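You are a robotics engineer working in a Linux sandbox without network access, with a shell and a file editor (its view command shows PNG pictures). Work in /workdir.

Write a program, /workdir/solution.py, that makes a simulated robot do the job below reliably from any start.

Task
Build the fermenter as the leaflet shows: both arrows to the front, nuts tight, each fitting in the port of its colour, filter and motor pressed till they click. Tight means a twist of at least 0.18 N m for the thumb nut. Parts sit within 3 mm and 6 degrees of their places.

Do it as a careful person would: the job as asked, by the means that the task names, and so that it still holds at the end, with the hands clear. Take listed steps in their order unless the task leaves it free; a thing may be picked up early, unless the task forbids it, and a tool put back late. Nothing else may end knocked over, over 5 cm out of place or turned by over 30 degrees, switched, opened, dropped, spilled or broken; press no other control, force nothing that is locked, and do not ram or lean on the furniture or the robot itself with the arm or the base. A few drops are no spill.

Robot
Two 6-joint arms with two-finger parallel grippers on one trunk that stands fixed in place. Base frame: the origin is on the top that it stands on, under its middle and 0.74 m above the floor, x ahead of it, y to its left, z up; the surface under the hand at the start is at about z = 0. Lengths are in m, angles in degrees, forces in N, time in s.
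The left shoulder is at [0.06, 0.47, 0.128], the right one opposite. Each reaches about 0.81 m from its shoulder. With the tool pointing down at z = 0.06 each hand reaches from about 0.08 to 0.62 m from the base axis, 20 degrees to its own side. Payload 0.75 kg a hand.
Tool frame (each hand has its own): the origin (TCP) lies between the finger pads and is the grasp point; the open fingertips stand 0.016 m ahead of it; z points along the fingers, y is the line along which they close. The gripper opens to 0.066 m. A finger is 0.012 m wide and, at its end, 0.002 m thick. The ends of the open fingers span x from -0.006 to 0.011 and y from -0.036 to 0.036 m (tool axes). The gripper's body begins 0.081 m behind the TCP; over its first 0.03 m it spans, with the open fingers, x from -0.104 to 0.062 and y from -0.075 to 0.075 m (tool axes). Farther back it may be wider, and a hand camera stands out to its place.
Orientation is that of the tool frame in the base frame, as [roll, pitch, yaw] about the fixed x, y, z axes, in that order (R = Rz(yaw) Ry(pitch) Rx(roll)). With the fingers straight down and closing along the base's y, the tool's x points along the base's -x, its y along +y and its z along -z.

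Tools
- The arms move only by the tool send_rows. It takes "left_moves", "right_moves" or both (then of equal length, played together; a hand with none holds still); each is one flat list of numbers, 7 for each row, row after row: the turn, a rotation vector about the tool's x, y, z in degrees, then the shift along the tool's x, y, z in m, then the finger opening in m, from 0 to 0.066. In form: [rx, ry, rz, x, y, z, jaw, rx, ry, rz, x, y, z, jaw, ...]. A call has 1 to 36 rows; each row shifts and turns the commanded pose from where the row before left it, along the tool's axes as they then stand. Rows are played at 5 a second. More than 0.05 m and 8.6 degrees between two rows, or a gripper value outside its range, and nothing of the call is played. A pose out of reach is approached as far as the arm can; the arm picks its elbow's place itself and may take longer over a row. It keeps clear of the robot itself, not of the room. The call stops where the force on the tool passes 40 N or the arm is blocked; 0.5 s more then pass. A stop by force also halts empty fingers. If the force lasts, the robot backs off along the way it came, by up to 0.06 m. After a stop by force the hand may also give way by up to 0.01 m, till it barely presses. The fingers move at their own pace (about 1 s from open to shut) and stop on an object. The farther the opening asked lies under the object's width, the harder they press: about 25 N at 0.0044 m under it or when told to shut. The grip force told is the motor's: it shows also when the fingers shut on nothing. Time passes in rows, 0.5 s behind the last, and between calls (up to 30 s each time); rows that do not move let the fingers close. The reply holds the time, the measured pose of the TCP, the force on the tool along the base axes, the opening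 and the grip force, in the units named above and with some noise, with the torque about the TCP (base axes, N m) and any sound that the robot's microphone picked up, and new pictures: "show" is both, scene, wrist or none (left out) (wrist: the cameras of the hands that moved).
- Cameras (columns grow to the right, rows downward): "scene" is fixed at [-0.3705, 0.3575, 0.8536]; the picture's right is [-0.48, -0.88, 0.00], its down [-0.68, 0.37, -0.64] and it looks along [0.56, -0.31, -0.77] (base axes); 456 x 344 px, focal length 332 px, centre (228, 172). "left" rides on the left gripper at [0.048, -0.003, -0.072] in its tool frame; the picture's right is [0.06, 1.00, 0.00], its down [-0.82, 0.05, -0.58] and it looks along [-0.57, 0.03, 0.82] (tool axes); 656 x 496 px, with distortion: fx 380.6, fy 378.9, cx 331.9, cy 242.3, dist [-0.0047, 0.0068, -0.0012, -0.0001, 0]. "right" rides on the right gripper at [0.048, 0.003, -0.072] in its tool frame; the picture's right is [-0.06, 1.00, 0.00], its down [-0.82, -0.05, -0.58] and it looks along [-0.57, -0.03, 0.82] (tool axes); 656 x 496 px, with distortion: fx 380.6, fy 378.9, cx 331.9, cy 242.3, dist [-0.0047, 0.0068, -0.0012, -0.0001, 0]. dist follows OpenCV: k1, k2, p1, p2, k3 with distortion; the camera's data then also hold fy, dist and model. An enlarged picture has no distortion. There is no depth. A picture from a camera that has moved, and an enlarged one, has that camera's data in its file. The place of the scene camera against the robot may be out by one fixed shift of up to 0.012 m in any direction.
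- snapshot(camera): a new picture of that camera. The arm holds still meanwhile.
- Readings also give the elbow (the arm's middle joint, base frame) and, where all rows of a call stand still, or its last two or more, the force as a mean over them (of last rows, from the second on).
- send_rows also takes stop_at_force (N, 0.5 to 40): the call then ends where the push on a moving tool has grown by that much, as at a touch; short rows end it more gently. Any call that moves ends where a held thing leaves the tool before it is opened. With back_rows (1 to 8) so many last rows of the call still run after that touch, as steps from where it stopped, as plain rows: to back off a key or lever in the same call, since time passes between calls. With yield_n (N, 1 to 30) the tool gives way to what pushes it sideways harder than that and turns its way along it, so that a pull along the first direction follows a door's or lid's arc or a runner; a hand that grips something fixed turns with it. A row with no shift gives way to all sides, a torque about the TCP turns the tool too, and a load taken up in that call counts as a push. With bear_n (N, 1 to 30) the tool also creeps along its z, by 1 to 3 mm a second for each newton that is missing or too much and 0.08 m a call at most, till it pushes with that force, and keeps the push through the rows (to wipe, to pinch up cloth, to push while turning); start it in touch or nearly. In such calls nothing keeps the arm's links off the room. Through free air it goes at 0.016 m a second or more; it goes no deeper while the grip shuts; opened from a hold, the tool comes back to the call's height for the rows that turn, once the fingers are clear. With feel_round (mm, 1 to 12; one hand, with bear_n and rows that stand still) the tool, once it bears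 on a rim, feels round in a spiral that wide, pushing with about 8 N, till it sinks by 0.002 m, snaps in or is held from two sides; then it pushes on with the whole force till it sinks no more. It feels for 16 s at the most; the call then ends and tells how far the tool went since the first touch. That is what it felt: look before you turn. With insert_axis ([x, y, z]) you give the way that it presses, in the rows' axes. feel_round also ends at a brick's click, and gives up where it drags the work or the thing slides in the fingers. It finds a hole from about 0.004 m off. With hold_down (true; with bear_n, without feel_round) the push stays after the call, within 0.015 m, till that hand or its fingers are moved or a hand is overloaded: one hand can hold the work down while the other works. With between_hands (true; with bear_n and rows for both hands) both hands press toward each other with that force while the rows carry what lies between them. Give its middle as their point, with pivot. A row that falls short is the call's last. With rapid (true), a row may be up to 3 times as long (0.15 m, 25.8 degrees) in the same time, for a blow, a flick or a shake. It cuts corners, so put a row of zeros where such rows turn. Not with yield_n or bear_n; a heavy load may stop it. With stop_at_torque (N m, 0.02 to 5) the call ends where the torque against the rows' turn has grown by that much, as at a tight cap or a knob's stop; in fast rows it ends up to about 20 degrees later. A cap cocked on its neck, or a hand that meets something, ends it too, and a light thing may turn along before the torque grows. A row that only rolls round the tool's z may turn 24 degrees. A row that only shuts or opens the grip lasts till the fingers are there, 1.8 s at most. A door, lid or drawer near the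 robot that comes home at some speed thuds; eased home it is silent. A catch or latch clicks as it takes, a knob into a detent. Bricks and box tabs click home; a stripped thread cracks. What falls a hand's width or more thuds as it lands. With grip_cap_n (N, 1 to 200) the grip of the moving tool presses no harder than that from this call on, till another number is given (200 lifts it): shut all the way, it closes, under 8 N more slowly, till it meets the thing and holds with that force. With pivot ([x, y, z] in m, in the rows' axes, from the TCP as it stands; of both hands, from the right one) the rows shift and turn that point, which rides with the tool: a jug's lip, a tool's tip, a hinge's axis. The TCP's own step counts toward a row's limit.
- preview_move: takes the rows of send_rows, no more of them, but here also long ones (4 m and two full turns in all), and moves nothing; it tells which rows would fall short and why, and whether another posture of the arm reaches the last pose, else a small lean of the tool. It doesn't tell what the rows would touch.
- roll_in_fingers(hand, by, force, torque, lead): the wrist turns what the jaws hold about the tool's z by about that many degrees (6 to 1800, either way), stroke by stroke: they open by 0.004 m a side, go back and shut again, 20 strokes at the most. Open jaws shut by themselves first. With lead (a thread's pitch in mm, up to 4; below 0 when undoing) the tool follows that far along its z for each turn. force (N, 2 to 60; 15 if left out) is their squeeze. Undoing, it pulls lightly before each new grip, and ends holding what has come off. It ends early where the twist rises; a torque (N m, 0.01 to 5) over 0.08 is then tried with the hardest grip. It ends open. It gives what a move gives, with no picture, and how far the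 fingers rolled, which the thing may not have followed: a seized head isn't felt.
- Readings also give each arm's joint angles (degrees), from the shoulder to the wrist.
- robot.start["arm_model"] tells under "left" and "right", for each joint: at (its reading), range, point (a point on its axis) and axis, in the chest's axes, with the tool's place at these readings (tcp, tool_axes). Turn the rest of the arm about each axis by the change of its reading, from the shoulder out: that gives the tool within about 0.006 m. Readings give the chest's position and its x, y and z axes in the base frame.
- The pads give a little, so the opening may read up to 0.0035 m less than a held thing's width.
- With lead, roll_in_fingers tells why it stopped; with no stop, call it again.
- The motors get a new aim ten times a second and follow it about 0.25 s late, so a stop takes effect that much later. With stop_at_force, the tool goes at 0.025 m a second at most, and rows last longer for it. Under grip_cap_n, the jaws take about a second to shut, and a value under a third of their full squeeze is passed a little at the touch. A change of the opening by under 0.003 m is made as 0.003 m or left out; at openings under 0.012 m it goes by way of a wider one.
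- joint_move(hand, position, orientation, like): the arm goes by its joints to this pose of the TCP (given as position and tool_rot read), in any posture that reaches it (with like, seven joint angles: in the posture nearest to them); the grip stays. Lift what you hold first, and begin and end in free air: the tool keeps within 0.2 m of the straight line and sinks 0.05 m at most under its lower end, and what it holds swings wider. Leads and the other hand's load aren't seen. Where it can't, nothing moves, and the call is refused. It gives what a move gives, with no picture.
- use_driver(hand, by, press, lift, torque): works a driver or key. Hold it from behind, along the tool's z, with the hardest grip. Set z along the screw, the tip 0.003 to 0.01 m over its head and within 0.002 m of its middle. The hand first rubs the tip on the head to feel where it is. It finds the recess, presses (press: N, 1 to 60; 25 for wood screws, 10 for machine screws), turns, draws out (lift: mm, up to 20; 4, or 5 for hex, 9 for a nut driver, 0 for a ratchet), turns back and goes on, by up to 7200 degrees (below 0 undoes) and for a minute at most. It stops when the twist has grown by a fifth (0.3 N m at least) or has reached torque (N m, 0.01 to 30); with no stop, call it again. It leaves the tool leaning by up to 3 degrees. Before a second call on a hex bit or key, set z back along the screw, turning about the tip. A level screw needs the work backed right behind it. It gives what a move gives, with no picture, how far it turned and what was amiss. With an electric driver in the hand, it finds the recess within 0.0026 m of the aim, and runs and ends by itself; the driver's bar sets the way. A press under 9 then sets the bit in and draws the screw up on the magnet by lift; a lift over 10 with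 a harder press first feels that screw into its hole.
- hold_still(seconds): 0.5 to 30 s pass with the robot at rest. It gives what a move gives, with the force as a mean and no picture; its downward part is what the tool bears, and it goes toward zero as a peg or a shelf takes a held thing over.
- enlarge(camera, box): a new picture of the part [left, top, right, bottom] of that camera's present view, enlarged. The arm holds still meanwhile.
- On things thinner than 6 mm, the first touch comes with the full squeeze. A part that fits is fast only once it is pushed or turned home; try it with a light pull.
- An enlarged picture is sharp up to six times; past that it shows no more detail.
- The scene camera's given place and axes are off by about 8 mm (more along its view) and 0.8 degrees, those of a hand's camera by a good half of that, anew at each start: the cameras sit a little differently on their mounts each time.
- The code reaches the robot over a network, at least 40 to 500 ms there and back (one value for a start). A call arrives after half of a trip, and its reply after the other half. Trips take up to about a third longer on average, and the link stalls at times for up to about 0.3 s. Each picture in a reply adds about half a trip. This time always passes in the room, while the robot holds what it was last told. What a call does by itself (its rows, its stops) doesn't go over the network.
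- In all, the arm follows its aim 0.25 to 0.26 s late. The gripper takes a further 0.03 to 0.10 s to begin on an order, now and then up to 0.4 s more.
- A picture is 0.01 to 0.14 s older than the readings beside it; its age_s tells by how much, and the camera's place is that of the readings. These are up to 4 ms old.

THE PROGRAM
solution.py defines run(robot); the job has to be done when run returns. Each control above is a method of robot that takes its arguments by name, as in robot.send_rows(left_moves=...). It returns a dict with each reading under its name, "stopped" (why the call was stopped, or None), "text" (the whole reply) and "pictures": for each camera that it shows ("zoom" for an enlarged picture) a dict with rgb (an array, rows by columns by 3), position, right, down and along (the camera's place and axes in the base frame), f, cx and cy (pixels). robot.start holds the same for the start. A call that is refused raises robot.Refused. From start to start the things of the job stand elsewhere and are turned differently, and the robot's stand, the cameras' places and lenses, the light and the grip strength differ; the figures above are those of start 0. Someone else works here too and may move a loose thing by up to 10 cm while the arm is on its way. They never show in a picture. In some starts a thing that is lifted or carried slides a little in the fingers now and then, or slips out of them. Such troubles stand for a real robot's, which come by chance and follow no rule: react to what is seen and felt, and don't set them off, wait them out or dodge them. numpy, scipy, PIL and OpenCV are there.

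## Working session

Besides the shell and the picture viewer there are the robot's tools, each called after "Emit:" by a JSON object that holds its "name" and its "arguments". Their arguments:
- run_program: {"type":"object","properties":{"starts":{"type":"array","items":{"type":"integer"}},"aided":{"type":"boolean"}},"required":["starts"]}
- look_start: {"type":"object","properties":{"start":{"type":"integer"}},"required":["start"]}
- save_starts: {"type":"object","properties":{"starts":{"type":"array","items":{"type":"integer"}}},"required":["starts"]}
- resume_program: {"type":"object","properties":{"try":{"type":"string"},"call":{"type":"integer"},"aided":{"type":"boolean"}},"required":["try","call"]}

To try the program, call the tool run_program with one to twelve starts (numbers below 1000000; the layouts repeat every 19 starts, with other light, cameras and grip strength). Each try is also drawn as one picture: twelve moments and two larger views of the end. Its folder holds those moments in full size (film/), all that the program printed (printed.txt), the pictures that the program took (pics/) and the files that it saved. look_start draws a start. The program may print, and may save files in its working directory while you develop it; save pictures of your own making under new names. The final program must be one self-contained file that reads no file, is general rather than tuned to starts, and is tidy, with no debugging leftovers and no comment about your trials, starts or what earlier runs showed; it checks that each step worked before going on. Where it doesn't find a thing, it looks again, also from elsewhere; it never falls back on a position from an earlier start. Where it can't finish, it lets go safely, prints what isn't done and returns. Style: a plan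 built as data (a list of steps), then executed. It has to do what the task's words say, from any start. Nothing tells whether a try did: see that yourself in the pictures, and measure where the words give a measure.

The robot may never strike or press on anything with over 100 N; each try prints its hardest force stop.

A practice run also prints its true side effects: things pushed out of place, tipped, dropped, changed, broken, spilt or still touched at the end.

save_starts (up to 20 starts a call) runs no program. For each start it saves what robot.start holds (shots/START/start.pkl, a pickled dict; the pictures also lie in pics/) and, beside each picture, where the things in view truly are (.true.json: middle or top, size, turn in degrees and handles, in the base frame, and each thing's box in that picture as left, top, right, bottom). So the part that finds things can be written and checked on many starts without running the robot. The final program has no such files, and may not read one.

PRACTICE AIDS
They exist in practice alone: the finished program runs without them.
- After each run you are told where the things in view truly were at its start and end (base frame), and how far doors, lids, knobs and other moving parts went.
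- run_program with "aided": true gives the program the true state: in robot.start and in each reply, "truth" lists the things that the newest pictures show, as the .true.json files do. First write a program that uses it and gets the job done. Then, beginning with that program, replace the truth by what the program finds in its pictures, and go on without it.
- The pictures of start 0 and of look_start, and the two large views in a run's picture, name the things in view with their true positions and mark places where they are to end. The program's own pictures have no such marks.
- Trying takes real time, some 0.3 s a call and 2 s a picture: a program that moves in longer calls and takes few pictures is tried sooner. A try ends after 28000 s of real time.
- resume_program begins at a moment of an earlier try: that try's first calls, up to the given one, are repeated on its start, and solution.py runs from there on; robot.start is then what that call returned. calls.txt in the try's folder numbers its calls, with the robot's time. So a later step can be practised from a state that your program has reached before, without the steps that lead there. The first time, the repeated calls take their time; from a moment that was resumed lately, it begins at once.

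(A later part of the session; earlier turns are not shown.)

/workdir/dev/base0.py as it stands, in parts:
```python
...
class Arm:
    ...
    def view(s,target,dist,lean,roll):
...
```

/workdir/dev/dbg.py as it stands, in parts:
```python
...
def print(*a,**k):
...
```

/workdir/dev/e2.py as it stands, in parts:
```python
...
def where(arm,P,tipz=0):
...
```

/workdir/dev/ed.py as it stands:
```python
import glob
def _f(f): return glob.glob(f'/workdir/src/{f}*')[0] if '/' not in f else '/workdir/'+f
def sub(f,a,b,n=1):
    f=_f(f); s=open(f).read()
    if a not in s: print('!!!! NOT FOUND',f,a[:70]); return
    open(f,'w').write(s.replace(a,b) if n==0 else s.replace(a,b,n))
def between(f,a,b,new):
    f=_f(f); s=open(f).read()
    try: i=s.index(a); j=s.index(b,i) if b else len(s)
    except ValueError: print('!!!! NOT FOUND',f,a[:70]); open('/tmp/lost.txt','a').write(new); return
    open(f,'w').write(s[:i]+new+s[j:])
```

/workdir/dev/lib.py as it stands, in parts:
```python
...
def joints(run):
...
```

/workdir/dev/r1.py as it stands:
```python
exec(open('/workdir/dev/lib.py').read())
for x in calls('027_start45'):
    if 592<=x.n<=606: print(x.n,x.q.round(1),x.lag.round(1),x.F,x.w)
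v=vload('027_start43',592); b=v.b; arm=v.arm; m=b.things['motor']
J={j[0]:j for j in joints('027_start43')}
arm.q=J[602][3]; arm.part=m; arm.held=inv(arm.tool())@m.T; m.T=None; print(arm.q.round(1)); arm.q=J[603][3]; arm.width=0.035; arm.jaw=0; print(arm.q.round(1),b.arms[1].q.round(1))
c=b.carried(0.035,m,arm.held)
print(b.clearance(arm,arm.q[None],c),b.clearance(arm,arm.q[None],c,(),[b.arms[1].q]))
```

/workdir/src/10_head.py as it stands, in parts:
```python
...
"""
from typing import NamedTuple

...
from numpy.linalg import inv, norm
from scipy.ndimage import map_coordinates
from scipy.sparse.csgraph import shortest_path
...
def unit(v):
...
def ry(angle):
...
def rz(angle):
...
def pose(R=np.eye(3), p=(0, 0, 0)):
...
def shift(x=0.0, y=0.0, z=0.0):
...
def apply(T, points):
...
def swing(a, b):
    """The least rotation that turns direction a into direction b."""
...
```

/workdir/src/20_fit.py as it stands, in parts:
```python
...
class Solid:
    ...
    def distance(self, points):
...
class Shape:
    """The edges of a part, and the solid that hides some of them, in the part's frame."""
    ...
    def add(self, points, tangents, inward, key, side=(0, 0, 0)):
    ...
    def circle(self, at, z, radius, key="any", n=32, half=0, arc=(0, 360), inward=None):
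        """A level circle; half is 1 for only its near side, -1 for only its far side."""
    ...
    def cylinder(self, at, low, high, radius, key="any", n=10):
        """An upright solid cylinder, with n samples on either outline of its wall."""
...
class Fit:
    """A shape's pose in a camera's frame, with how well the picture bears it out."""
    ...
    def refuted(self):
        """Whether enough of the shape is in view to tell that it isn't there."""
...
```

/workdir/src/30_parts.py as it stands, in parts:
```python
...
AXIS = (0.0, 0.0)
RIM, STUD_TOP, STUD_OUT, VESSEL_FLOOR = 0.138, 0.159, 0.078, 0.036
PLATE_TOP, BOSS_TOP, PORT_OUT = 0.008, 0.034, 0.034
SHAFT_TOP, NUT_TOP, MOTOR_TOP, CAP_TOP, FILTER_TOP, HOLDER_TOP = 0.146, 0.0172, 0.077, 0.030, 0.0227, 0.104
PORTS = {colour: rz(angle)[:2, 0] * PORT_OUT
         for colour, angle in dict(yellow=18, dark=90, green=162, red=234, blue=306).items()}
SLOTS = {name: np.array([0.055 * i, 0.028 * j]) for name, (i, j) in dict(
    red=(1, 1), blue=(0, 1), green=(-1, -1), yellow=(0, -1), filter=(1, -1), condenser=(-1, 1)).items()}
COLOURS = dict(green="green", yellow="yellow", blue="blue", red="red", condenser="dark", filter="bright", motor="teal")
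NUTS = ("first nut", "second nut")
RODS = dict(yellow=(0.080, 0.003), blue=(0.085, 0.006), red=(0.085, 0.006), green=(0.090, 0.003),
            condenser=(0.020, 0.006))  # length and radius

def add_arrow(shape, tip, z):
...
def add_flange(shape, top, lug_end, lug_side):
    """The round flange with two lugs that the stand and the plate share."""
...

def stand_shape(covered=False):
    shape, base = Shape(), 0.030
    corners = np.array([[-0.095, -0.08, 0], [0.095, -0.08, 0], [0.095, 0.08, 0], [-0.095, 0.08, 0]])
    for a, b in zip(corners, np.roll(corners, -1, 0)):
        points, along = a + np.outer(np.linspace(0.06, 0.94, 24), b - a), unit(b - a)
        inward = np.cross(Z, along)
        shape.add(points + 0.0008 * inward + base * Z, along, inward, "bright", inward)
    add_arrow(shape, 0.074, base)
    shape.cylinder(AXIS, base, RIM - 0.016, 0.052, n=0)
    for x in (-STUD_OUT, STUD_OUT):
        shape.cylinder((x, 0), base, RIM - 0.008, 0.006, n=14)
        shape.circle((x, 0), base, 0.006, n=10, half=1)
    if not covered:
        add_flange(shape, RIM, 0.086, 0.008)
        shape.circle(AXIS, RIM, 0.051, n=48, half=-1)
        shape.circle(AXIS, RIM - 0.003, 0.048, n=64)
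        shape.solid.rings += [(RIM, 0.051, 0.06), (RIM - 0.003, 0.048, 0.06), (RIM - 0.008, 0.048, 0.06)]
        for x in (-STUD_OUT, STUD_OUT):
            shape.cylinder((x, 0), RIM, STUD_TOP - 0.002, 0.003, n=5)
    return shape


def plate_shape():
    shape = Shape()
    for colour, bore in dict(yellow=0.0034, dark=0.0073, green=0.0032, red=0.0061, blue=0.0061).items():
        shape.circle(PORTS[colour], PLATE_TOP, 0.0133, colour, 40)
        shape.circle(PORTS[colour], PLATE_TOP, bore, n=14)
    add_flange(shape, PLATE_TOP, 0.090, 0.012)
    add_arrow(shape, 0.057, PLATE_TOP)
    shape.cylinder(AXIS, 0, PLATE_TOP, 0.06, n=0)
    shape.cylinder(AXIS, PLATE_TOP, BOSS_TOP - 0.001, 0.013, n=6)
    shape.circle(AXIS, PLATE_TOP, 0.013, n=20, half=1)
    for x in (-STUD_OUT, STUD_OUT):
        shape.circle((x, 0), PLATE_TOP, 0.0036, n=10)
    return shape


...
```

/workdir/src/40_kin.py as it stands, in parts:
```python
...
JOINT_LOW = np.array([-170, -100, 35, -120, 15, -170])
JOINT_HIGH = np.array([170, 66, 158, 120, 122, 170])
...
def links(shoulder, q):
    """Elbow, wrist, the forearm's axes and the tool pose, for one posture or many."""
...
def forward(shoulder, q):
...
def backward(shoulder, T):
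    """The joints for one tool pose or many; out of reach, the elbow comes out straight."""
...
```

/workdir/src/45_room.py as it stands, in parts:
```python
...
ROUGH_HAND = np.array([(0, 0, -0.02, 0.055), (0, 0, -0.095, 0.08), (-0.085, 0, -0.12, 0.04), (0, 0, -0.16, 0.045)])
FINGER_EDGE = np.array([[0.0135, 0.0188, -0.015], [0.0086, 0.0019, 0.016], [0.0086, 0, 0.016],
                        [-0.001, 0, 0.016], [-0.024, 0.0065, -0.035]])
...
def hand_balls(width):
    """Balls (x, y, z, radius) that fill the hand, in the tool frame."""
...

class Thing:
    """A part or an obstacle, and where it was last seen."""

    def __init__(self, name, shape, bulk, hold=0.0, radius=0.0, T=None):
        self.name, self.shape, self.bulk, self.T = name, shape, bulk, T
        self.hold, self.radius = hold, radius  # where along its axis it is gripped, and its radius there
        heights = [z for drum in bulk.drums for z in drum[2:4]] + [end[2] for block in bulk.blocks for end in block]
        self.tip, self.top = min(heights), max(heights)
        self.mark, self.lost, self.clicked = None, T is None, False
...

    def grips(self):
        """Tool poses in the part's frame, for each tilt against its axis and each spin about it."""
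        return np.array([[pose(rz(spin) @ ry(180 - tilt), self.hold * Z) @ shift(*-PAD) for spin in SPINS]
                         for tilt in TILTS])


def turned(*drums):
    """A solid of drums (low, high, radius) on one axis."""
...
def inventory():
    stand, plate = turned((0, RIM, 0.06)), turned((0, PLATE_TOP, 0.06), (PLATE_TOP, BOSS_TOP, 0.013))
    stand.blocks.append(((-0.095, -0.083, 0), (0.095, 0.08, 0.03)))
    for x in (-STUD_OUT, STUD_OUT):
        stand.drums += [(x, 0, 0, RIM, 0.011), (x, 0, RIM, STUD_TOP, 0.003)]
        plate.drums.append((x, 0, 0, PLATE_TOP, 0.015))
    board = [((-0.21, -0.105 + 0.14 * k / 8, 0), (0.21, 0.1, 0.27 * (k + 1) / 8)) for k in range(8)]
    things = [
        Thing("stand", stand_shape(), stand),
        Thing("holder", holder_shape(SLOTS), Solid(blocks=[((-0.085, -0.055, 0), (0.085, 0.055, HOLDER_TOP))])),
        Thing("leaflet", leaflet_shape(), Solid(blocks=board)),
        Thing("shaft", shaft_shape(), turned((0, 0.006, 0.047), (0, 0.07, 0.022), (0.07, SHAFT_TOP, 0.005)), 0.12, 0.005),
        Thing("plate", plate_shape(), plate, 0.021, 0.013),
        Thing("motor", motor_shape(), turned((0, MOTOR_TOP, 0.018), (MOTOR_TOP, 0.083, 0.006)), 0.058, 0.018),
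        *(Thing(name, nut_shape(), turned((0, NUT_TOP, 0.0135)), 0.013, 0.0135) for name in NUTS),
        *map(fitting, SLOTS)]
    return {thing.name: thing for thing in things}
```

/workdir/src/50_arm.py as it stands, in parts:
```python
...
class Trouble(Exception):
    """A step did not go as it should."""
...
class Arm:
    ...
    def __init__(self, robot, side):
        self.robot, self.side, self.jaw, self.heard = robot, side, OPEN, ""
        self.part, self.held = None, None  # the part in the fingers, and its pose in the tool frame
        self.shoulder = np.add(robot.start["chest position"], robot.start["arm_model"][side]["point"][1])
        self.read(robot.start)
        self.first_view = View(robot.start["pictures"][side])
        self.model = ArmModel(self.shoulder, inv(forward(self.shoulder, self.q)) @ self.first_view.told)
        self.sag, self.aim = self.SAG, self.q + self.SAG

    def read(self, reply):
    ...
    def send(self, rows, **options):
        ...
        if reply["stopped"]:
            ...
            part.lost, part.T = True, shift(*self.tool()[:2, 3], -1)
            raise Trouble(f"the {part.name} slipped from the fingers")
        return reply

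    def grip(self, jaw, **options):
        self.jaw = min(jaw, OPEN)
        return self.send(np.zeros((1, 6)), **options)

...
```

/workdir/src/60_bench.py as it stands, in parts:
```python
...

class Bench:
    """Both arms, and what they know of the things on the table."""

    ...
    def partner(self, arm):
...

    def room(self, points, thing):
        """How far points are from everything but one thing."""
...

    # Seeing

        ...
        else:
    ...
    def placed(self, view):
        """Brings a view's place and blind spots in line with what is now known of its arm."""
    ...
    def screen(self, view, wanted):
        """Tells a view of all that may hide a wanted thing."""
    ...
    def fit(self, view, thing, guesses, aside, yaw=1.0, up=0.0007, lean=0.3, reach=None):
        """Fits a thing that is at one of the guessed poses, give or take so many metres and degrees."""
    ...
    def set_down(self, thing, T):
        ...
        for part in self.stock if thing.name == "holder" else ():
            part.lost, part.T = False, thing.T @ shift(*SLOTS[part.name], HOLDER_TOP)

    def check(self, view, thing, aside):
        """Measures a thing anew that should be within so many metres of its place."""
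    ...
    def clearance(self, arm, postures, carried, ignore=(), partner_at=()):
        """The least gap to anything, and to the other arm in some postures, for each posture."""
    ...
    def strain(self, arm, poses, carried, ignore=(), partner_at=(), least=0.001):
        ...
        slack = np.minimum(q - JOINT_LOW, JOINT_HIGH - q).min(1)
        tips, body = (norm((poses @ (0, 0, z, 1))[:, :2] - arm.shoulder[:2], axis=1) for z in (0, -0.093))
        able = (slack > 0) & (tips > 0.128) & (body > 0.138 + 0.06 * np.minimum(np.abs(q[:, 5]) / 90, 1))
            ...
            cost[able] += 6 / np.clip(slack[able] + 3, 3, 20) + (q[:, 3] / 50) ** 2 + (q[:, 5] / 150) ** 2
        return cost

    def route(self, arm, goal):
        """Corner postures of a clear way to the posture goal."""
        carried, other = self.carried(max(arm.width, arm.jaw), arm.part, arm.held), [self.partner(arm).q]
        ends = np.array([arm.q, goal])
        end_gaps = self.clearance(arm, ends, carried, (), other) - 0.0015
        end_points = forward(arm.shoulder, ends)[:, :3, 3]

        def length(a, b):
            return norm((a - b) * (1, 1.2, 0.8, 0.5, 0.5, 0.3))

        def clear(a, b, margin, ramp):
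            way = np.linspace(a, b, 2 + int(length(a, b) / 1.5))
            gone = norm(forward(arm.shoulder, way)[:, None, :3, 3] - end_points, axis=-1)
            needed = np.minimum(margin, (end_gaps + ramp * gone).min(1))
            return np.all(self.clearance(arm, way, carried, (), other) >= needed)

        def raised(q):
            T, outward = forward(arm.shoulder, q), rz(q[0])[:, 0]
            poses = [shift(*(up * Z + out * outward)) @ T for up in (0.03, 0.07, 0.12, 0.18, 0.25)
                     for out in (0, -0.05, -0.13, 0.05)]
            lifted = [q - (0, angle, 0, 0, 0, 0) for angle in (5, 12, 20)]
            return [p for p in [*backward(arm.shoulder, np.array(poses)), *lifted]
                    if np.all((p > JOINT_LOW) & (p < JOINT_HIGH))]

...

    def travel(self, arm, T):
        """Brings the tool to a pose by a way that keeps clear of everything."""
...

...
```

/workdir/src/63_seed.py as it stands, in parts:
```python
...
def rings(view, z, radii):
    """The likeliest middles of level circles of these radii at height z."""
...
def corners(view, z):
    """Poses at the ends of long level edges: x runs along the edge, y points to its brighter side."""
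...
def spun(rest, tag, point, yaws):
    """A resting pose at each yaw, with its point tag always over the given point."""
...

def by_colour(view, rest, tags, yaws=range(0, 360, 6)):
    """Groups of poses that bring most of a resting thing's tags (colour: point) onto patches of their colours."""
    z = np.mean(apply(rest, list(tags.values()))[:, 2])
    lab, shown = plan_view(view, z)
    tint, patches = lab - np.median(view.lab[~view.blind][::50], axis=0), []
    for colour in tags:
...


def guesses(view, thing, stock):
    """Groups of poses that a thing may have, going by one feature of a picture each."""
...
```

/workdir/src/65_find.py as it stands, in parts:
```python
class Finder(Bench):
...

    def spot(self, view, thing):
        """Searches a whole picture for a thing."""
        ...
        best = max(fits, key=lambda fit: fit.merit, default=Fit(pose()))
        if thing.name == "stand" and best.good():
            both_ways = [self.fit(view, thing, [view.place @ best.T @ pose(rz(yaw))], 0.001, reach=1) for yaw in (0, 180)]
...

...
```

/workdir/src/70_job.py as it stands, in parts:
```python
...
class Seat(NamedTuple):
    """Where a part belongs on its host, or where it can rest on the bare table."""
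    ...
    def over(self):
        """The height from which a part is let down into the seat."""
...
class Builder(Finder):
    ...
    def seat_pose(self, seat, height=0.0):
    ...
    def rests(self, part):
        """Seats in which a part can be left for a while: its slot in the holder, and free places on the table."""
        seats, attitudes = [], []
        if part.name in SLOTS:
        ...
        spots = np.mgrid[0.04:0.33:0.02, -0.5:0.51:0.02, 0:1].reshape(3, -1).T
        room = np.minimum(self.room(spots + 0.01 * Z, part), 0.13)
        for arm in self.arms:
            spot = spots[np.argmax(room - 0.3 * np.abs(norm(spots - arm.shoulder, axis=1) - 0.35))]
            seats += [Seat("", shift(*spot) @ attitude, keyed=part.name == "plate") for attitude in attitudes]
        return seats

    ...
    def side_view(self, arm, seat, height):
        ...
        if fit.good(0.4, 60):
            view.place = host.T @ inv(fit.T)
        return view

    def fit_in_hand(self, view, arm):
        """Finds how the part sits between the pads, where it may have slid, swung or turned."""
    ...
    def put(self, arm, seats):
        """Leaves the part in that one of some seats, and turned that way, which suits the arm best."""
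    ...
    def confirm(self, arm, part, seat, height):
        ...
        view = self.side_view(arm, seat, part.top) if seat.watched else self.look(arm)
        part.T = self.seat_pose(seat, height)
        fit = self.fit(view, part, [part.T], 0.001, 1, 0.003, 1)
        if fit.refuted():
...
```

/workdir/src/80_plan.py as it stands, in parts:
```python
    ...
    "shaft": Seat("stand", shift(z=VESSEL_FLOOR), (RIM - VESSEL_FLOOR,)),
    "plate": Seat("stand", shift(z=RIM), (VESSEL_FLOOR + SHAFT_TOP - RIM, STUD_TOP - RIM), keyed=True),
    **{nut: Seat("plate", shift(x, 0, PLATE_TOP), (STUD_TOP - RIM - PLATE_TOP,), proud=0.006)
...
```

View /workdir/runs/027_start43/film.png

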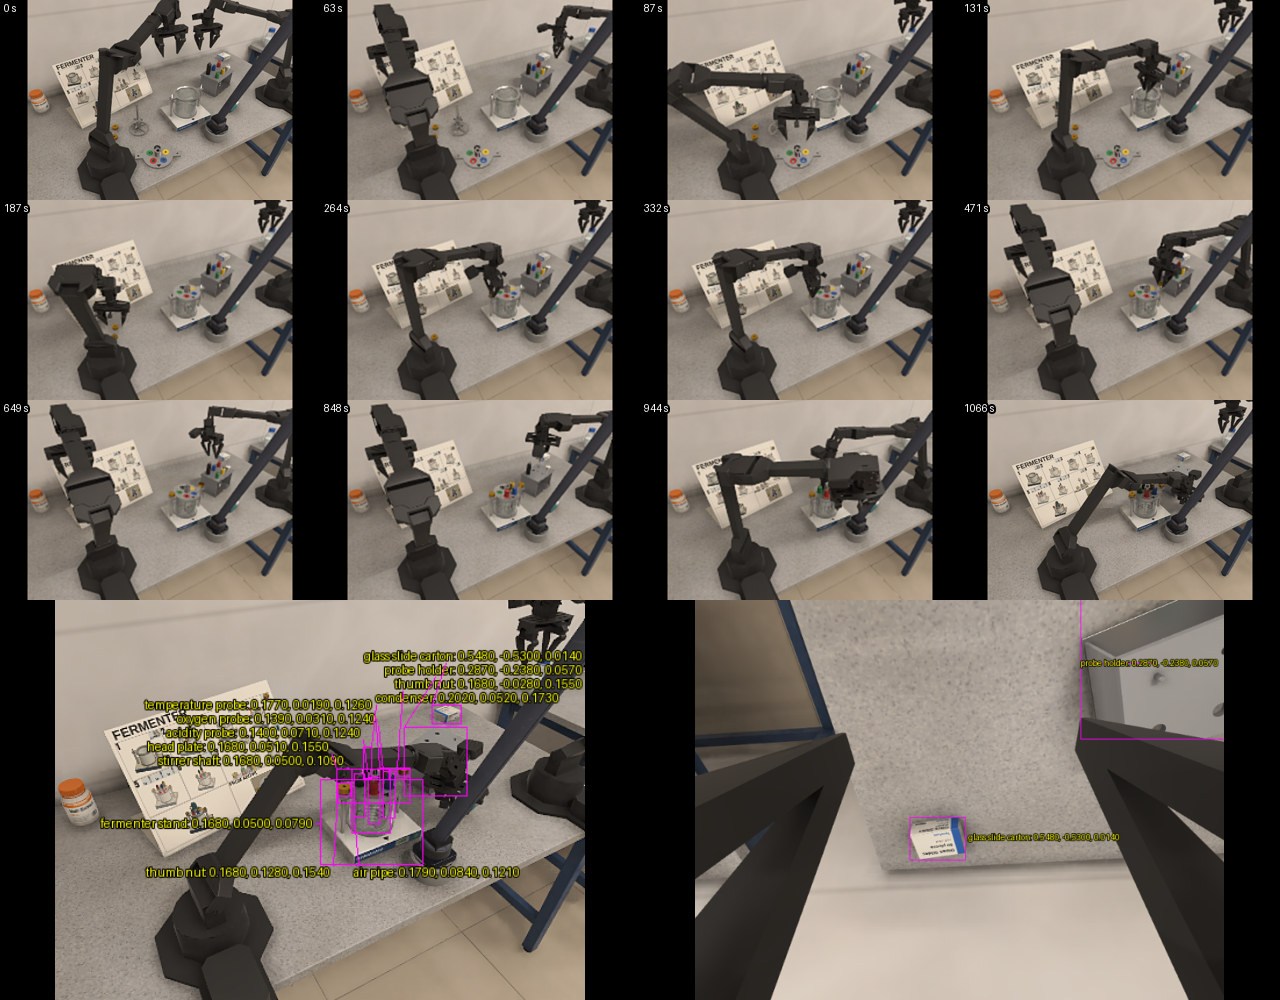

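```bash
cd /workdir && grep -E "^(591|592|597) " runs/027_start45/calls.log | cut -c1-600; grep -E "^(590) " runs/027_start45/calls.log | cut -c200-600; cat >> dev/r1.py <<'E'
def ins(arm,seat):
    T=b.seat_pose(seat,seat.over())@inv(arm.held); q=arm.model.joints(T); print('goal',q.round(1),b.clearance(arm,q[None],c,(),[b.arms[1].q]))
    for q0 in (arm.q,q):
        T, outward = forward(arm.shoulder, q0), rz(q0[0])[:, 0]
        poses = [shift(*(up * Z + out * outward)) @ T for up in (0.03, 0.12, 0.25) for out in (0, -0.13, 0.05)]
        for p in [*backward(arm.shoulder,np.array(poses)),q0-(0,20,0,0,0,0)]: print(p.round(0),np.all((p > JOINT_LOW) & (p < JOINT_HIGH)),b.clearance(arm,np.linspace(q0,p,20),c).min().round(3),b.clearance(arm,np.linspace(q,p,60),c).min().round(3))
    sys.exit()
b.insert=ins; b.put(arm,[Seat('',shift(.24,.28))])
E
sed -i '2,3d' dev/r1.py; python3 dev/r1.py; cat > dev/r2.py <<'E'
exec(open('/workdir/dev/lib.py').read())
for q,w in (([138.9,-13.9,148.6,-36.8,73.2,-42.6],.066),([136.3,-11.7,151.6,-38.6,67.8,-41.3],.052)):
    q=np.array(q); e,wr,_,T=links(np.array([0,0,.128]),q); B=hand_balls(w); P=apply(T,B[:,:3]); i=np.argmin(norm(P[:,:2],axis=1)-B[:,3])
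    print(B[i],norm(P[i,:2])-B[i,3],P[i,2],[norm(apply(T,z*Z)[:2]).round(3) for z in (0,-.093)],T[2,3],np.degrees(np.arccos(-T[2,2])))
E
python3 dev/r2.py; grep -n "preview" -r dev/*.py | head -5
```

```text
591 snapshot {'camera': 'right'} {} None []
592 send_rows {'right_moves': 5} {'position': [0.0351, -0.2964, 0.0729], 'tool_rot': [177.6, -41.5, 22.3], 'contact_force': [-1.8, -0.5, 4.0], 'torque': [-0.12, -0.16, -0.16], 'width': 0.066, 'grasp_force': 0.1, 'hand out of reach, approached as far as the arm can': "row 3 (row 3: the arm would meet the robot's body; short by 0.014 m and 0.0 degrees)"} None []
597 send_rows {'right_moves': 8} {'position': [0.0462, -0.2976, 0.0536], 'tool_rot': [176.9, -41.0, 22.7], 'contact_force': [-1.8, -0.1, 5.4], 'torque': [-0.08, -0.16, -0.15], 'width': 0.052, 'grasp_force': 0.1, 'hand out of reach, approached as far as the arm can': "row 2 (row 2: the arm would meet the robot's body; short by 0.004 m and 0.0 degrees)"} None []
rce': 0.1} None []
[-84.7  44.2  65.6  -6.3  42.6 -11.5]
[-84.7  42.5  63.2  -5.5  47.9 -12.4] [  0.9 -30.3 100.3  -1.1 112.3   1.7]
[0.02399356] [0.02399356]
goal [-51.8  28.6  96.3   7.  118.4   6. ] [0.03]
[-85.  41.  60.  -5.  52. -13.] True 0.024 -0.054
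[-85.  16. 102.  -7.  36. -10.] True -0.02 -0.068
[-85.  58.  28.  -4.  68. -14.] False 0.024 -0.036
[-85.  39.  46.  -4.  68. -14.] True 0.024 -0.043
[-85.  10.  92.  -5.  51. -13.] True -0.015 -0.076
[-85.  58.  12.  -4.  84. -16.] False 0.024 -0.02
[-85.  45.  12.  -4.  97. -17.] False 0.024 -0.026
[-85.  10.  67.  -4.  76. -15.] True -0.015 -0.039
[-85.  48.  12.  -4.  94. -16.] False 0.024 -0.025
[-85.  23.  63.  -6.  48. -12.] True 0.024 -0.04
[-52.  26.  95.   7. 123.   7.] False 0.03 0.03
[-52.   6. 126.   7. 112.   5.] True 0.03 0.03
[-52.  34.  80.   8. 129.   8.] False 0.03 0.03
[-52.  19.  87.   9. 137.   9.] False 0.03 0.03
[-52.  -4. 118.   8. 129.   8.] False 0.03 0.03
[-52.  29.  71.  10. 143.  11.] False 0.03 0.03
[-52.  17.  65.  19. 161.  21.] False 0.03 0.03
[-52.  -9.  98.  14. 154.  15.] False 0.03 0.03
[-52.  31.  43.  32. 168.  34.] False 0.03 0.03
[-52.   9.  96.   7. 118.   6.] True 0.03 0.03
[ 0.01   0.06  -0.093  0.018] 0.0966312925004301 0.15126830539591474 [np.float64(0.175), np.float64(0.175)] 0.07319934184452173 41.56782028780675
[ 0.01   0.06  -0.093  0.018] 0.09161210827644548 0.1328309169188464 [np.float64(0.173), np.float64(0.17)] 0.05366344748223306 40.966077753138926
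dev/e1.py:6:        t=robot.preview_move(left_moves=np.c_[rows,np.full(len(rows),0.05)].ravel().tolist())['text']
```

```bash
cd /workdir && grep -c "out of reach" runs/027*/calls.log runs/026*/calls.log | tr '\n' ' '; cat > /tmp/e.py <<'E'
exec(open('/workdir/dev/ed.py').read())
sub('10','from typing import NamedTuple','from functools import cache\nfrom typing import NamedTuple')
sub('10','import map_coordinates','import map_coordinates, minimum_filter1d')
sub('30','RIM, STUD_TOP, STUD_OUT, VESSEL_FLOOR = 0.138, 0.159, 0.078, 0.036','STAND_BASE, VESSEL_FLOOR, RIM, STUD_TOP, STUD_OUT = 0.030, 0.036, 0.138, 0.159, 0.078')
sub('30','''def stand_shape(covered=False):
    shape, base = Shape(), 0.030''','''def stand_shape():
    shape = Shape()''')
between('30','        shape.add(points + 0.0008','def plate_shape','''        shape.add(points + 0.0008 * inward + STAND_BASE * Z, along, inward, "bright", inward)
    add_arrow(shape, 0.074, STAND_BASE)
    add_flange(shape, RIM, 0.086, 0.008)
    shape.cylinder(AXIS, STAND_BASE, RIM - 0.016, 0.052, n=0)
    shape.circle(AXIS, RIM, 0.051, n=48, half=-1)
    shape.circle(AXIS, RIM - 0.003, 0.048, n=64)
    shape.solid.rings += [(RIM, 0.051, 0.06), (RIM - 0.003, 0.048, 0.06), (RIM - 0.008, 0.048, 0.06)]
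    for x in (-STUD_OUT, STUD_OUT):
        shape.cylinder((x, 0), STAND_BASE, RIM - 0.008, 0.006, n=14)
        shape.circle((x, 0), STAND_BASE, 0.006, n=10, half=1)
        shape.cylinder((x, 0), RIM, STUD_TOP - 0.002, 0.003, n=5)
    return shape


''')
sub('30','''NUTS = ("first nut", "second nut")\n''','')
sub('30','''COLOURS = dict(green="green", yellow="yellow", blue="blue", red="red", condenser="dark", filter="bright", motor="teal")''',
'''NUTS = ("first nut", "second nut")
COLOURS = dict(green="green", yellow="yellow", blue="blue", red="red", condenser="dark", filter="bright",
               motor="teal", **dict.fromkeys(NUTS, "brass"))''')
between('45','class Thing','    def grips','''def resting_poses(bulk):
    """The poses in which a turned solid can rest on a level top, with its axis leaning toward x."""
    rims = np.array([(z, radius) for *_, low, high, radius in bulk.drums for z in (low, high)])
    masses = [(high - low) * radius for *_, low, high, radius in bulk.drums]
    middle, leans = np.average(rims[:, 0], weights=np.repeat(masses, 2)), np.arange(0, 180, 0.25)
    heights = ((rims - (middle, 0)) @ (-np.cos(np.radians(leans)), np.sin(np.radians(leans)))).max(0)
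    stable = (heights == minimum_filter1d(heights, 81)) & (leans < 135) & ((leans > 0) | (rims.min() == 0))
    return [pose(ry(lean), height * Z) @ shift(z=-middle) for lean, height in zip(leans[stable], heights[stable])]


class Thing:
    """A part or an obstacle, and where it was last seen."""

    def __init__(self, name, shape, bulk, hold=0.0, radius=0.0, T=None):
        self.name, self.shape, self.bulk, self.T = name, shape, bulk, T
        self.hold, self.radius = hold, radius  # where along its axis it is gripped, and its radius there
        heights = [z for drum in bulk.drums for z in drum[2:4]] + [end[2] for block in bulk.blocks for end in block]
        self.tip, self.top = min(heights), max(heights)
        self.attitudes = resting_poses(bulk) if name in COLOURS else [pose()]
        self.mark, self.lost, self.clicked = None, T is None, False

    def levelled(self, T):
        """A pose with its axis set to the nearest slope at which the thing can rest."""
        slope = min([1] + [rest[2, 2] for rest in self.attitudes], key=lambda slope: abs(slope - T[2, 2]))
        true = unit(T[:3, 2] * (1, 1, 0)) * np.sqrt(1 - slope ** 2) + slope * Z
        return pose(swing(T[:3, 2], true) @ T[:3, :3], T[:3, 3])

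''')
sub('45','turned((0, NUT_TOP, 0.0135)), 0.013, 0.0135) for name in NUTS)','nut, 0.013, 0.0135) for name in NUTS)')
sub('45','''turned((0, 0.006, 0.047), (0, 0.07, 0.022), (0.07, SHAFT_TOP, 0.005)), 0.12''','shaft, 0.12')
sub('45','''    board = [''','''    shaft = turned((0, 0.006, 0.047), (0, 0.07, 0.022), (0.07, SHAFT_TOP, 0.005))
    nut = turned((0, 0.006, 0.007), (0.006, NUT_TOP, 0.0135))
    board = [''')
sub('50','''        self.part, self.held = None''','''        self.balks = []  # postures in which the robot would not go on
        self.part, self.held = None''')
sub('50','''slipped from the fingers")
''','''slipped from the fingers")
        if "out of reach" in reply["text"]:
            self.aim = self.q + self.sag
            self.balks.append(self.q)
            raise Trouble(f"the {self.side} arm cannot reach where it should")
''')
between('60','        tips, body = (norm','        return cost','''        from_shoulder = norm((poses @ KEPT_OFF_SHOULDER[:, [0, 1, 2, 2]].T)[:, :2], axis=1)
        cost = np.full(len(q), np.inf)
        if able.any():
            q, gap = q[able], self.clearance(arm, q[able], carried, ignore, partner_at)
            cost[able] = np.where(gap < least, np.inf, 0.006 / np.clip(gap, 0.001, 0.02))
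            cost[able] += 6 / np.clip(slack[able] + 3, 3, 20) + (q[:, 3] / 50) ** 2 + (q[:, 5] / 150) ** 2
            cost[able] += sum(20 * (norm(q - balk, axis=1) < 25) for balk in arm.balks)
''')
sub('60','''        from_shoulder = norm((poses @ KEPT_OFF_SHOULDER[:, [0, 1, 2, 2]].T)[:, :2], axis=1)
''','''        able = slack > 0
        for *point, distance in OFF_SHOULDER:
            able &= norm((poses @ (*point, 1))[:, :2] - arm.shoulder[:2], axis=1) > distance
''')
sub('45','FINGER_EDGE = ','''# Points of the hand, each with the distance that it must keep from its shoulder's axis.
OFF_SHOULDER = [(0, 0, 0, 0.128), (0, 0, -0.093, 0.138), (0, -0.075, -0.093, 0.122), (0, 0.075, -0.093, 0.122)]
FINGER_EDGE = ''')
between('60','    def route','    def travel','''    def route(self, arm, goal):
        """Corner postures of a clear way to the posture goal."""
        carried, other = self.carried(max(arm.width, arm.jaw), arm.part, arm.held), [self.partner(arm).q]
        nodes = np.array([arm.q, goal, *raised(arm.shoulder, arm.q), *raised(arm.shoulder, goal)])
        lengths = norm((nodes[:, None] - nodes) * (1, 1.2, 0.8, 0.5, 0.5, 0.3), axis=-1)
        end_gaps = self.clearance(arm, nodes[:2], carried, (), other) - 0.0015
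        end_points = forward(arm.shoulder, nodes[:2])[:, :3, 3]

        @cache
        def clear(a, b, margin, ramp):
            way = np.linspace(nodes[a], nodes[b], 2 + int(lengths[a, b] / 1.5))
            gone = norm(forward(arm.shoulder, way)[:, None, :3, 3] - end_points, axis=-1)
            needed = np.minimum(margin, (end_gaps + ramp * gone).min(1))
            return np.all(self.clearance(arm, way, carried, (), other) >= needed)

        for rule in ((0.025, 0.3), (0.015, 0.1), (0.005, 0.0)):
            path = open_path(lengths + 15, lambda a, b: clear(a, b, *rule))
            if path:
                return nodes[path[1:]]
        raise Trouble(f"the {arm.side} arm has no clear way")

''')
sub('60','class Bench:','''def raised(shoulder, q):
    """Postures that hold the hand higher than the posture q does."""
    T, outward = forward(shoulder, q), rz(q[0])[:, 0]
    poses = [shift(*(up * Z + out * outward)) @ T
             for up in (0.03, 0.07, 0.13, 0.22) for out in (0, -0.05, -0.13, 0.05)]
    lifted = [q - (0, angle, 0, 0, 0, 0) for angle in (5, 12, 20, 35, 50)]
    return [p for p in [*backward(shoulder, np.array(poses)), *lifted] if np.all((p > JOINT_LOW) & (p < JOINT_HIGH))]


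def open_path(lengths, clear):
    """The shortest path from node 0 to node 1 whose every leg is clear, if one is found."""
    for _ in range(300):
        total, onward = shortest_path(lengths, indices=1, return_predecessors=True)
        if np.isinf(total[0]):
            break
        path = [0]
        while path[-1] != 1:
            path.append(onward[path[-1]])
        blocked = next((leg for leg in zip(path, path[1:]) if not clear(*leg)), None)
        if not blocked:
            return path
        lengths[blocked] = lengths[blocked[::-1]] = np.inf
    return None


class Bench:''')
between('63','def guesses',None,'')
sub('63','def by_colour(view, rest, tags, yaws=range(0, 360, 6)):','def by_colour(view, rest, tags):')
sub('63','''    z = np.mean(apply(rest, list(tags.values()))[:, 2])
''','''    z = np.mean(apply(rest, list(tags.values()))[:, 2])
    yaws = [0] if len(tags) == 1 and rest[2, 2] > 0.99 else range(0, 360, 6)
''')
between('65','    def spot','        if thing.name == "stand" and','''    def guesses(self, view, thing):
        """Groups of poses that a thing may have, going by one feature of a picture each."""
        name = thing.name
        if name == "leaflet":
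            return [[end @ shift(x, 0.1, -0.007) for ends in corners(view, 0.007) for end, x in zip(ends, (0.21, -0.21))]]
        if name == "stand":
            return [spun(pose(), RIM * Z, point, range(0, 180, 6)) for point in rings(view, RIM, (0.06, 0.049))]
        if name == "shaft":
            return [[shift(*point[:2])] for point in rings(view, 0.004, (0.047, 0.040))]
        if name == "holder":
            tags = {COLOURS[part.name]: (*SLOTS[part.name], HOLDER_TOP + 0.02) for part in self.stock}
            return by_colour(view, pose(), tags) if tags else []
        if name == "plate":
            tags = {colour: (*at, PLATE_TOP) for colour, at in PORTS.items() if colour != "dark"}
            return by_colour(view, shift(z=RIM * (thing in self.built)), tags)
        levels = [0] if thing.T is None else [0, STAND_BASE, HOLDER_TOP, RIM + PLATE_TOP]
        tag = 0.85 * thing.hold * Z
        groups = [poses for level in levels for rest in thing.attitudes
                  for poses in by_colour(view, shift(z=level) @ rest, {COLOURS[name]: tag})
                  if not level or self.room(np.r_[apply(poses[0], tag)[:2], level - 0.002], [thing]) < 0.005]
        return groups + [[self.slot(thing)]] if name in SLOTS else groups

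    def spot(self, view, thing):
        """Searches a whole picture for a thing."""
        self.screen(self.placed(view), thing)
        joined = self.built if thing in self.built else [thing]
        fits = [self.fit(view, thing, poses, 0.006, 6, reach=6) for poses in self.guesses(view, thing) if len(poses)]
        fits = [fit for fit in fits if self.room(apply(view.place @ fit.T, 0.005 * Z), joined) > 0.002]
        best = max(fits, key=lambda fit: fit.merit, default=Fit(pose()))
''')
sub('63','yaws = [0] if len(tags) == 1 and rest[2, 2] > 0.99 else range(0, 360, 6)','yaws = range(0, 360, 6) if apply(rest, [*tags.values(), Z])[:, :2].any() else [0]')
between('60','    def room','    # Seeing','''    def slot(self, part):
        return self.things["holder"].T @ shift(*SLOTS[part.name], HOLDER_TOP)

    def room(self, points, ignore):
        """How far points are from everything but the things to ignore."""
        return np.min([thing.bulk.distance(apply(inv(thing.T), points))
                       for thing in [*self.things.values(), *self.fixtures]
                       if thing.T is not None and not thing.lost and thing not in ignore], 0)

''')
sub('60','part.lost, part.T = False, thing.T @ shift(*SLOTS[part.name], HOLDER_TOP)','part.lost, part.T = False, self.slot(part)')
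between('70','        seats, attitudes = [], []','        spots = ','''        seats, keyed = [], part.name == "plate"
        if part.name in SLOTS:
            seats.append(Seat("holder", shift(*SLOTS[part.name], HOLDER_TOP), (max(-part.tip, 0.009),)))
        attitudes = [pose(rz(yaw)) @ rest for rest in part.attitudes if not 0.2 < abs(rest[2, 2]) < 1
                     for yaw in range(0, 360, 45 if keyed or rest[2, 2] < 1 else 360)]
''')
sub('70','self.room(spots + 0.01 * Z, part)','self.room(spots + 0.01 * Z, [part])')
sub('70','keyed=part.name == "plate") for','keyed=keyed) for')
sub('70','''            view.place = host.T @ inv(fit.T)
''','''            view.place = host.T @ inv(fit.T)
        elif fit.refuted():
            self.check(view, host, 0.002)
''')
sub('70','''        part.T = self.seat_pose(seat, height)
''','''        if not seat.watched:
            self.check(view, self.things[seat.host], 0.001)
        part.T = self.seat_pose(seat, height)
''')
sub('80','keyed=True),','keyed=True, watched=True),')
E
python3 /tmp/e.py; python3 -c "
exec(open('/workdir/dev/lib.py').read())
for t in inventory().values(): print(t.name,[(round(np.degrees(np.arccos(a[2,2])),1),round(a[2,3],4)) for a in t.attitudes])
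" | sed 's/np.float64//g'; python3 dev/p2.py "range(19)" 2>&1 | cut -c1-250;  grep -h "fit . plate" runs/027*/log.txt | awk '{split($5,a,"/"); if(a[2]>0 && a[1]/a[2]<0.62) printf "%s:%s:%s ", $1,$3,$5}'
```

```text
runs/027_start31/calls.log:0 runs/027_start32/calls.log:0 runs/027_start33/calls.log:0 runs/027_start34/calls.log:1 runs/027_start35/calls.log:0 runs/027_start36/calls.log:0 runs/027_start37/calls.log:0 runs/027_start38/calls.log:0 runs/027_start40/calls.log:0 runs/027_start43/calls.log:0 runs/027_start45/calls.log:60 runs/027_start48/calls.log:0 runs/026_start29/calls.log:0 stand [((0.0), (0.0))]
holder [((0.0), (0.0))]
leaflet [((0.0), (0.0))]
shaft [((0.0), (0.0))]
plate [((0.0), (0.0))]
motor [((0.0), (0.0)), ((90.0), (0.018))]
first nut [((0.0), (0.0)), ((42.8), (0.0048)), ((90.0), (0.0135))]
second nut [((0.0), (0.0)), ((42.8), (0.0048)), ((90.0), (0.0135))]
red [((87.2), (0.0101))]
blue [((87.2), (0.0101))]
green [((85.8), (0.01))]
yellow [((85.0), (0.01))]
filter [((0.0), (0.0)), ((68.5), (0.0065)), ((90.0), (0.0125)), ((127.5), (0.0237))]
condenser [((90.0), (0.0114))]
 0 y-0.05  sha 12r-0 pla 13l-10 fir 12l-0 sec 19l+30 red 13r-0 blu 12r-0 yel 12r-0 gre 13r-0 con 11r-0 fil 12r-0 mot 24r+30
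 1 y-0.05  sha 14l-20 pla 14l-10 fir 13l+10 sec 19l+30 red 13r-0 blu 12r-0 yel 12r-0 gre 13r-0 con 11r-0 fil 12r-0 mot 26r-70->[ 0.04 -0.24  0.  ][0. 0. 1.] 5s mot 11r-0
 2 y-0.05  sha 14l-20 pla 13l-10 fir 12l-0 sec 19l+30 red 13r-0 blu 12r-0 yel 12r-0 gre 13r-0 con 11r-0 fil 12r-0 mot 25r+50->[ 0.32 -0.5   0.  ][0. 0. 1.] 5s mot 11r-0
 3 y-0.05  sha 12r-10 pla 14l-10 fir 12l-0 sec 19l+30 red 13r-0 blu 12r-0 yel 12r-0 gre 13r-0 con 11r-0 fil 12r-0 mot 37r-100->[ 0.29 -0.47  0.02][ 0.7 -0.7  0. ] 5s mot 24r+30
 4 y-0.05  sha 14l-20 pla 13l-10 fir 13l-0 sec 19l+30 red 13r-0 blu 12r-0 yel 12r-0 gre 13r-0 con 11r-0 fil 12r-0 mot 27r+60->[ 0.32 -0.5   0.  ][0. 0. 1.] 5s mot 11r-0
 5 y+0.05  sha 12l-0 pla 12l-0 fir 13l+10 sec 13l-0 red 21r-30 blu 13r-10 yel 13r-10 gre 28r+30 con 13r-10 fil 15r-20 mot 26l+60->[0.22 0.28 0.  ][0. 0. 1.] 5s mot 12l-0
 6 y-0.05  sha 14l-20 pla 14l-10 fir 12l-0 sec 19l+30 red 13r-0 blu 12r-0 yel 12r-0 gre 13r-0 con 11r-0 fil 12r-0 mot 24r+30
 7 y-0.05  sha 12r-0 pla 13l-10 fir 12l-0 sec 19l+30 red 13r-0 blu 12r-0 yel 12r-0 gre 13r-0 con 11r-0 fil 12r-0 mot 28r-80->[ 0.32 -0.5   0.  ][0. 0. 1.] 5s mot 11r-0
 8 y+0.05  sha 12l-0 pla 13l-0 fir 13l-0 sec 13l-0 red 21r-30 blu 13r-10 yel 13r-10 gre 21l-40 con 13r-10 fil 15r-20 mot 35r-80->[ 0.04 -0.18  0.  ][0. 0. 1.] 5s mot 14r-20
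 9 y-0.05  sha 14l-20 pla 14l-10 fir 12l-0 sec 19l+30 red 13r-0 blu 12r-0 yel 12r-0 gre 13r-0 con 11r-0 fil 12r-0 mot 29r-80->[ 0.04 -0.24  0.  ][0. 0. 1.] 5s mot 11r-0
10 y+0.05  sha 12l-0 pla 12l-0 fir 12l-0 sec 13l-0 red 21r-30 blu 13r-10 yel 13r-10 gre 28r+30 con 13r-10 fil 15r-20 mot 31r+60->[ 0.04 -0.18  0.  ][0. 0. 1.] 5s mot 14r-20
11 y-0.05  sha 14l-20 pla 13l-10 fir 12l-0 sec 20l+30 red 13r-0 blu 12r-0 yel 12r-0 gre 13r-0 con 11r-0 fil 12r-0 mot 36r+100->[ 0.32 -0.46  0.02][-0. -1.  0.] 5s mot 24r+30
12 y-0.05  sha 14l-20 pla 13l-10 fir 13l-0 sec 19l+30 red 13r-0 blu 12r-0 yel 12r-0 gre 13r-0 con 11r-0 fil 12r-0 mot 29r-80->[ 0.14 -0.26  0.  ][0. 0. 1.] 4s mot 11r-0
13 y-0.05  sha 14l-20 pla 13l-10 fir 12l-0 sec 19l+30 red 13r-0 blu 12r-0 yel 12r-0 gre 13r-0 con 11r-0 fil 12r-0 mot 25r-60->[ 0.32 -0.5   0.  ][0. 0. 1.] 5s mot 11r-0
14 y-0.05  sha 14l-20 pla 14l-10 fir 13l+10 sec 20l+30 red 13r-0 blu 12r-0 yel 12r-0 gre 13r-0 con 11r-0 fil 12r-0 mot 24r+30
15 y+0.00  sha 12l-10 pla 12l-0 fir 12l-0 sec 14l-10 red 14r-10 blu 12r-0 yel 12r-0 gre 18r-20 con 12r-0 fil 13r-10 mot 24r-50
16 y-0.05  sha 14l-20 pla 13l-10 fir 12l-0 sec 20l+30 red 13r-0 blu 12r-0 yel 12r-0 gre 13r-0 con 11r-0 fil 12r-0 mot 28r-70->[ 0.32 -0.5   0.  ][0. 0. 1.] 5s mot 11r-0
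17 y-0.05  sha 14l-20 pla 12l-10 fir 12l-0 sec 19l+30 red 13r-0 blu 12r-0 yel 12r-0 gre 13r-0 con 11r-0 fil 12r-0 mot 25r+60->[ 0.32 -0.5   0.  ][0. 0. 1.] 5s mot 11r-0
18 y-0.05  sha 14l-20 pla 12l-10 fir 13l-0 sec 19l+30 red 13r-0 blu 12r-0 yel 12r-0 gre 13r-0 con 11r-0 fil 12r-0 mot 26r+60->[ 0.04 -0.24  0.  ][0. 0. 1.] 5s mot 11r-0
306:r:31/309 202:l:56/335 
```

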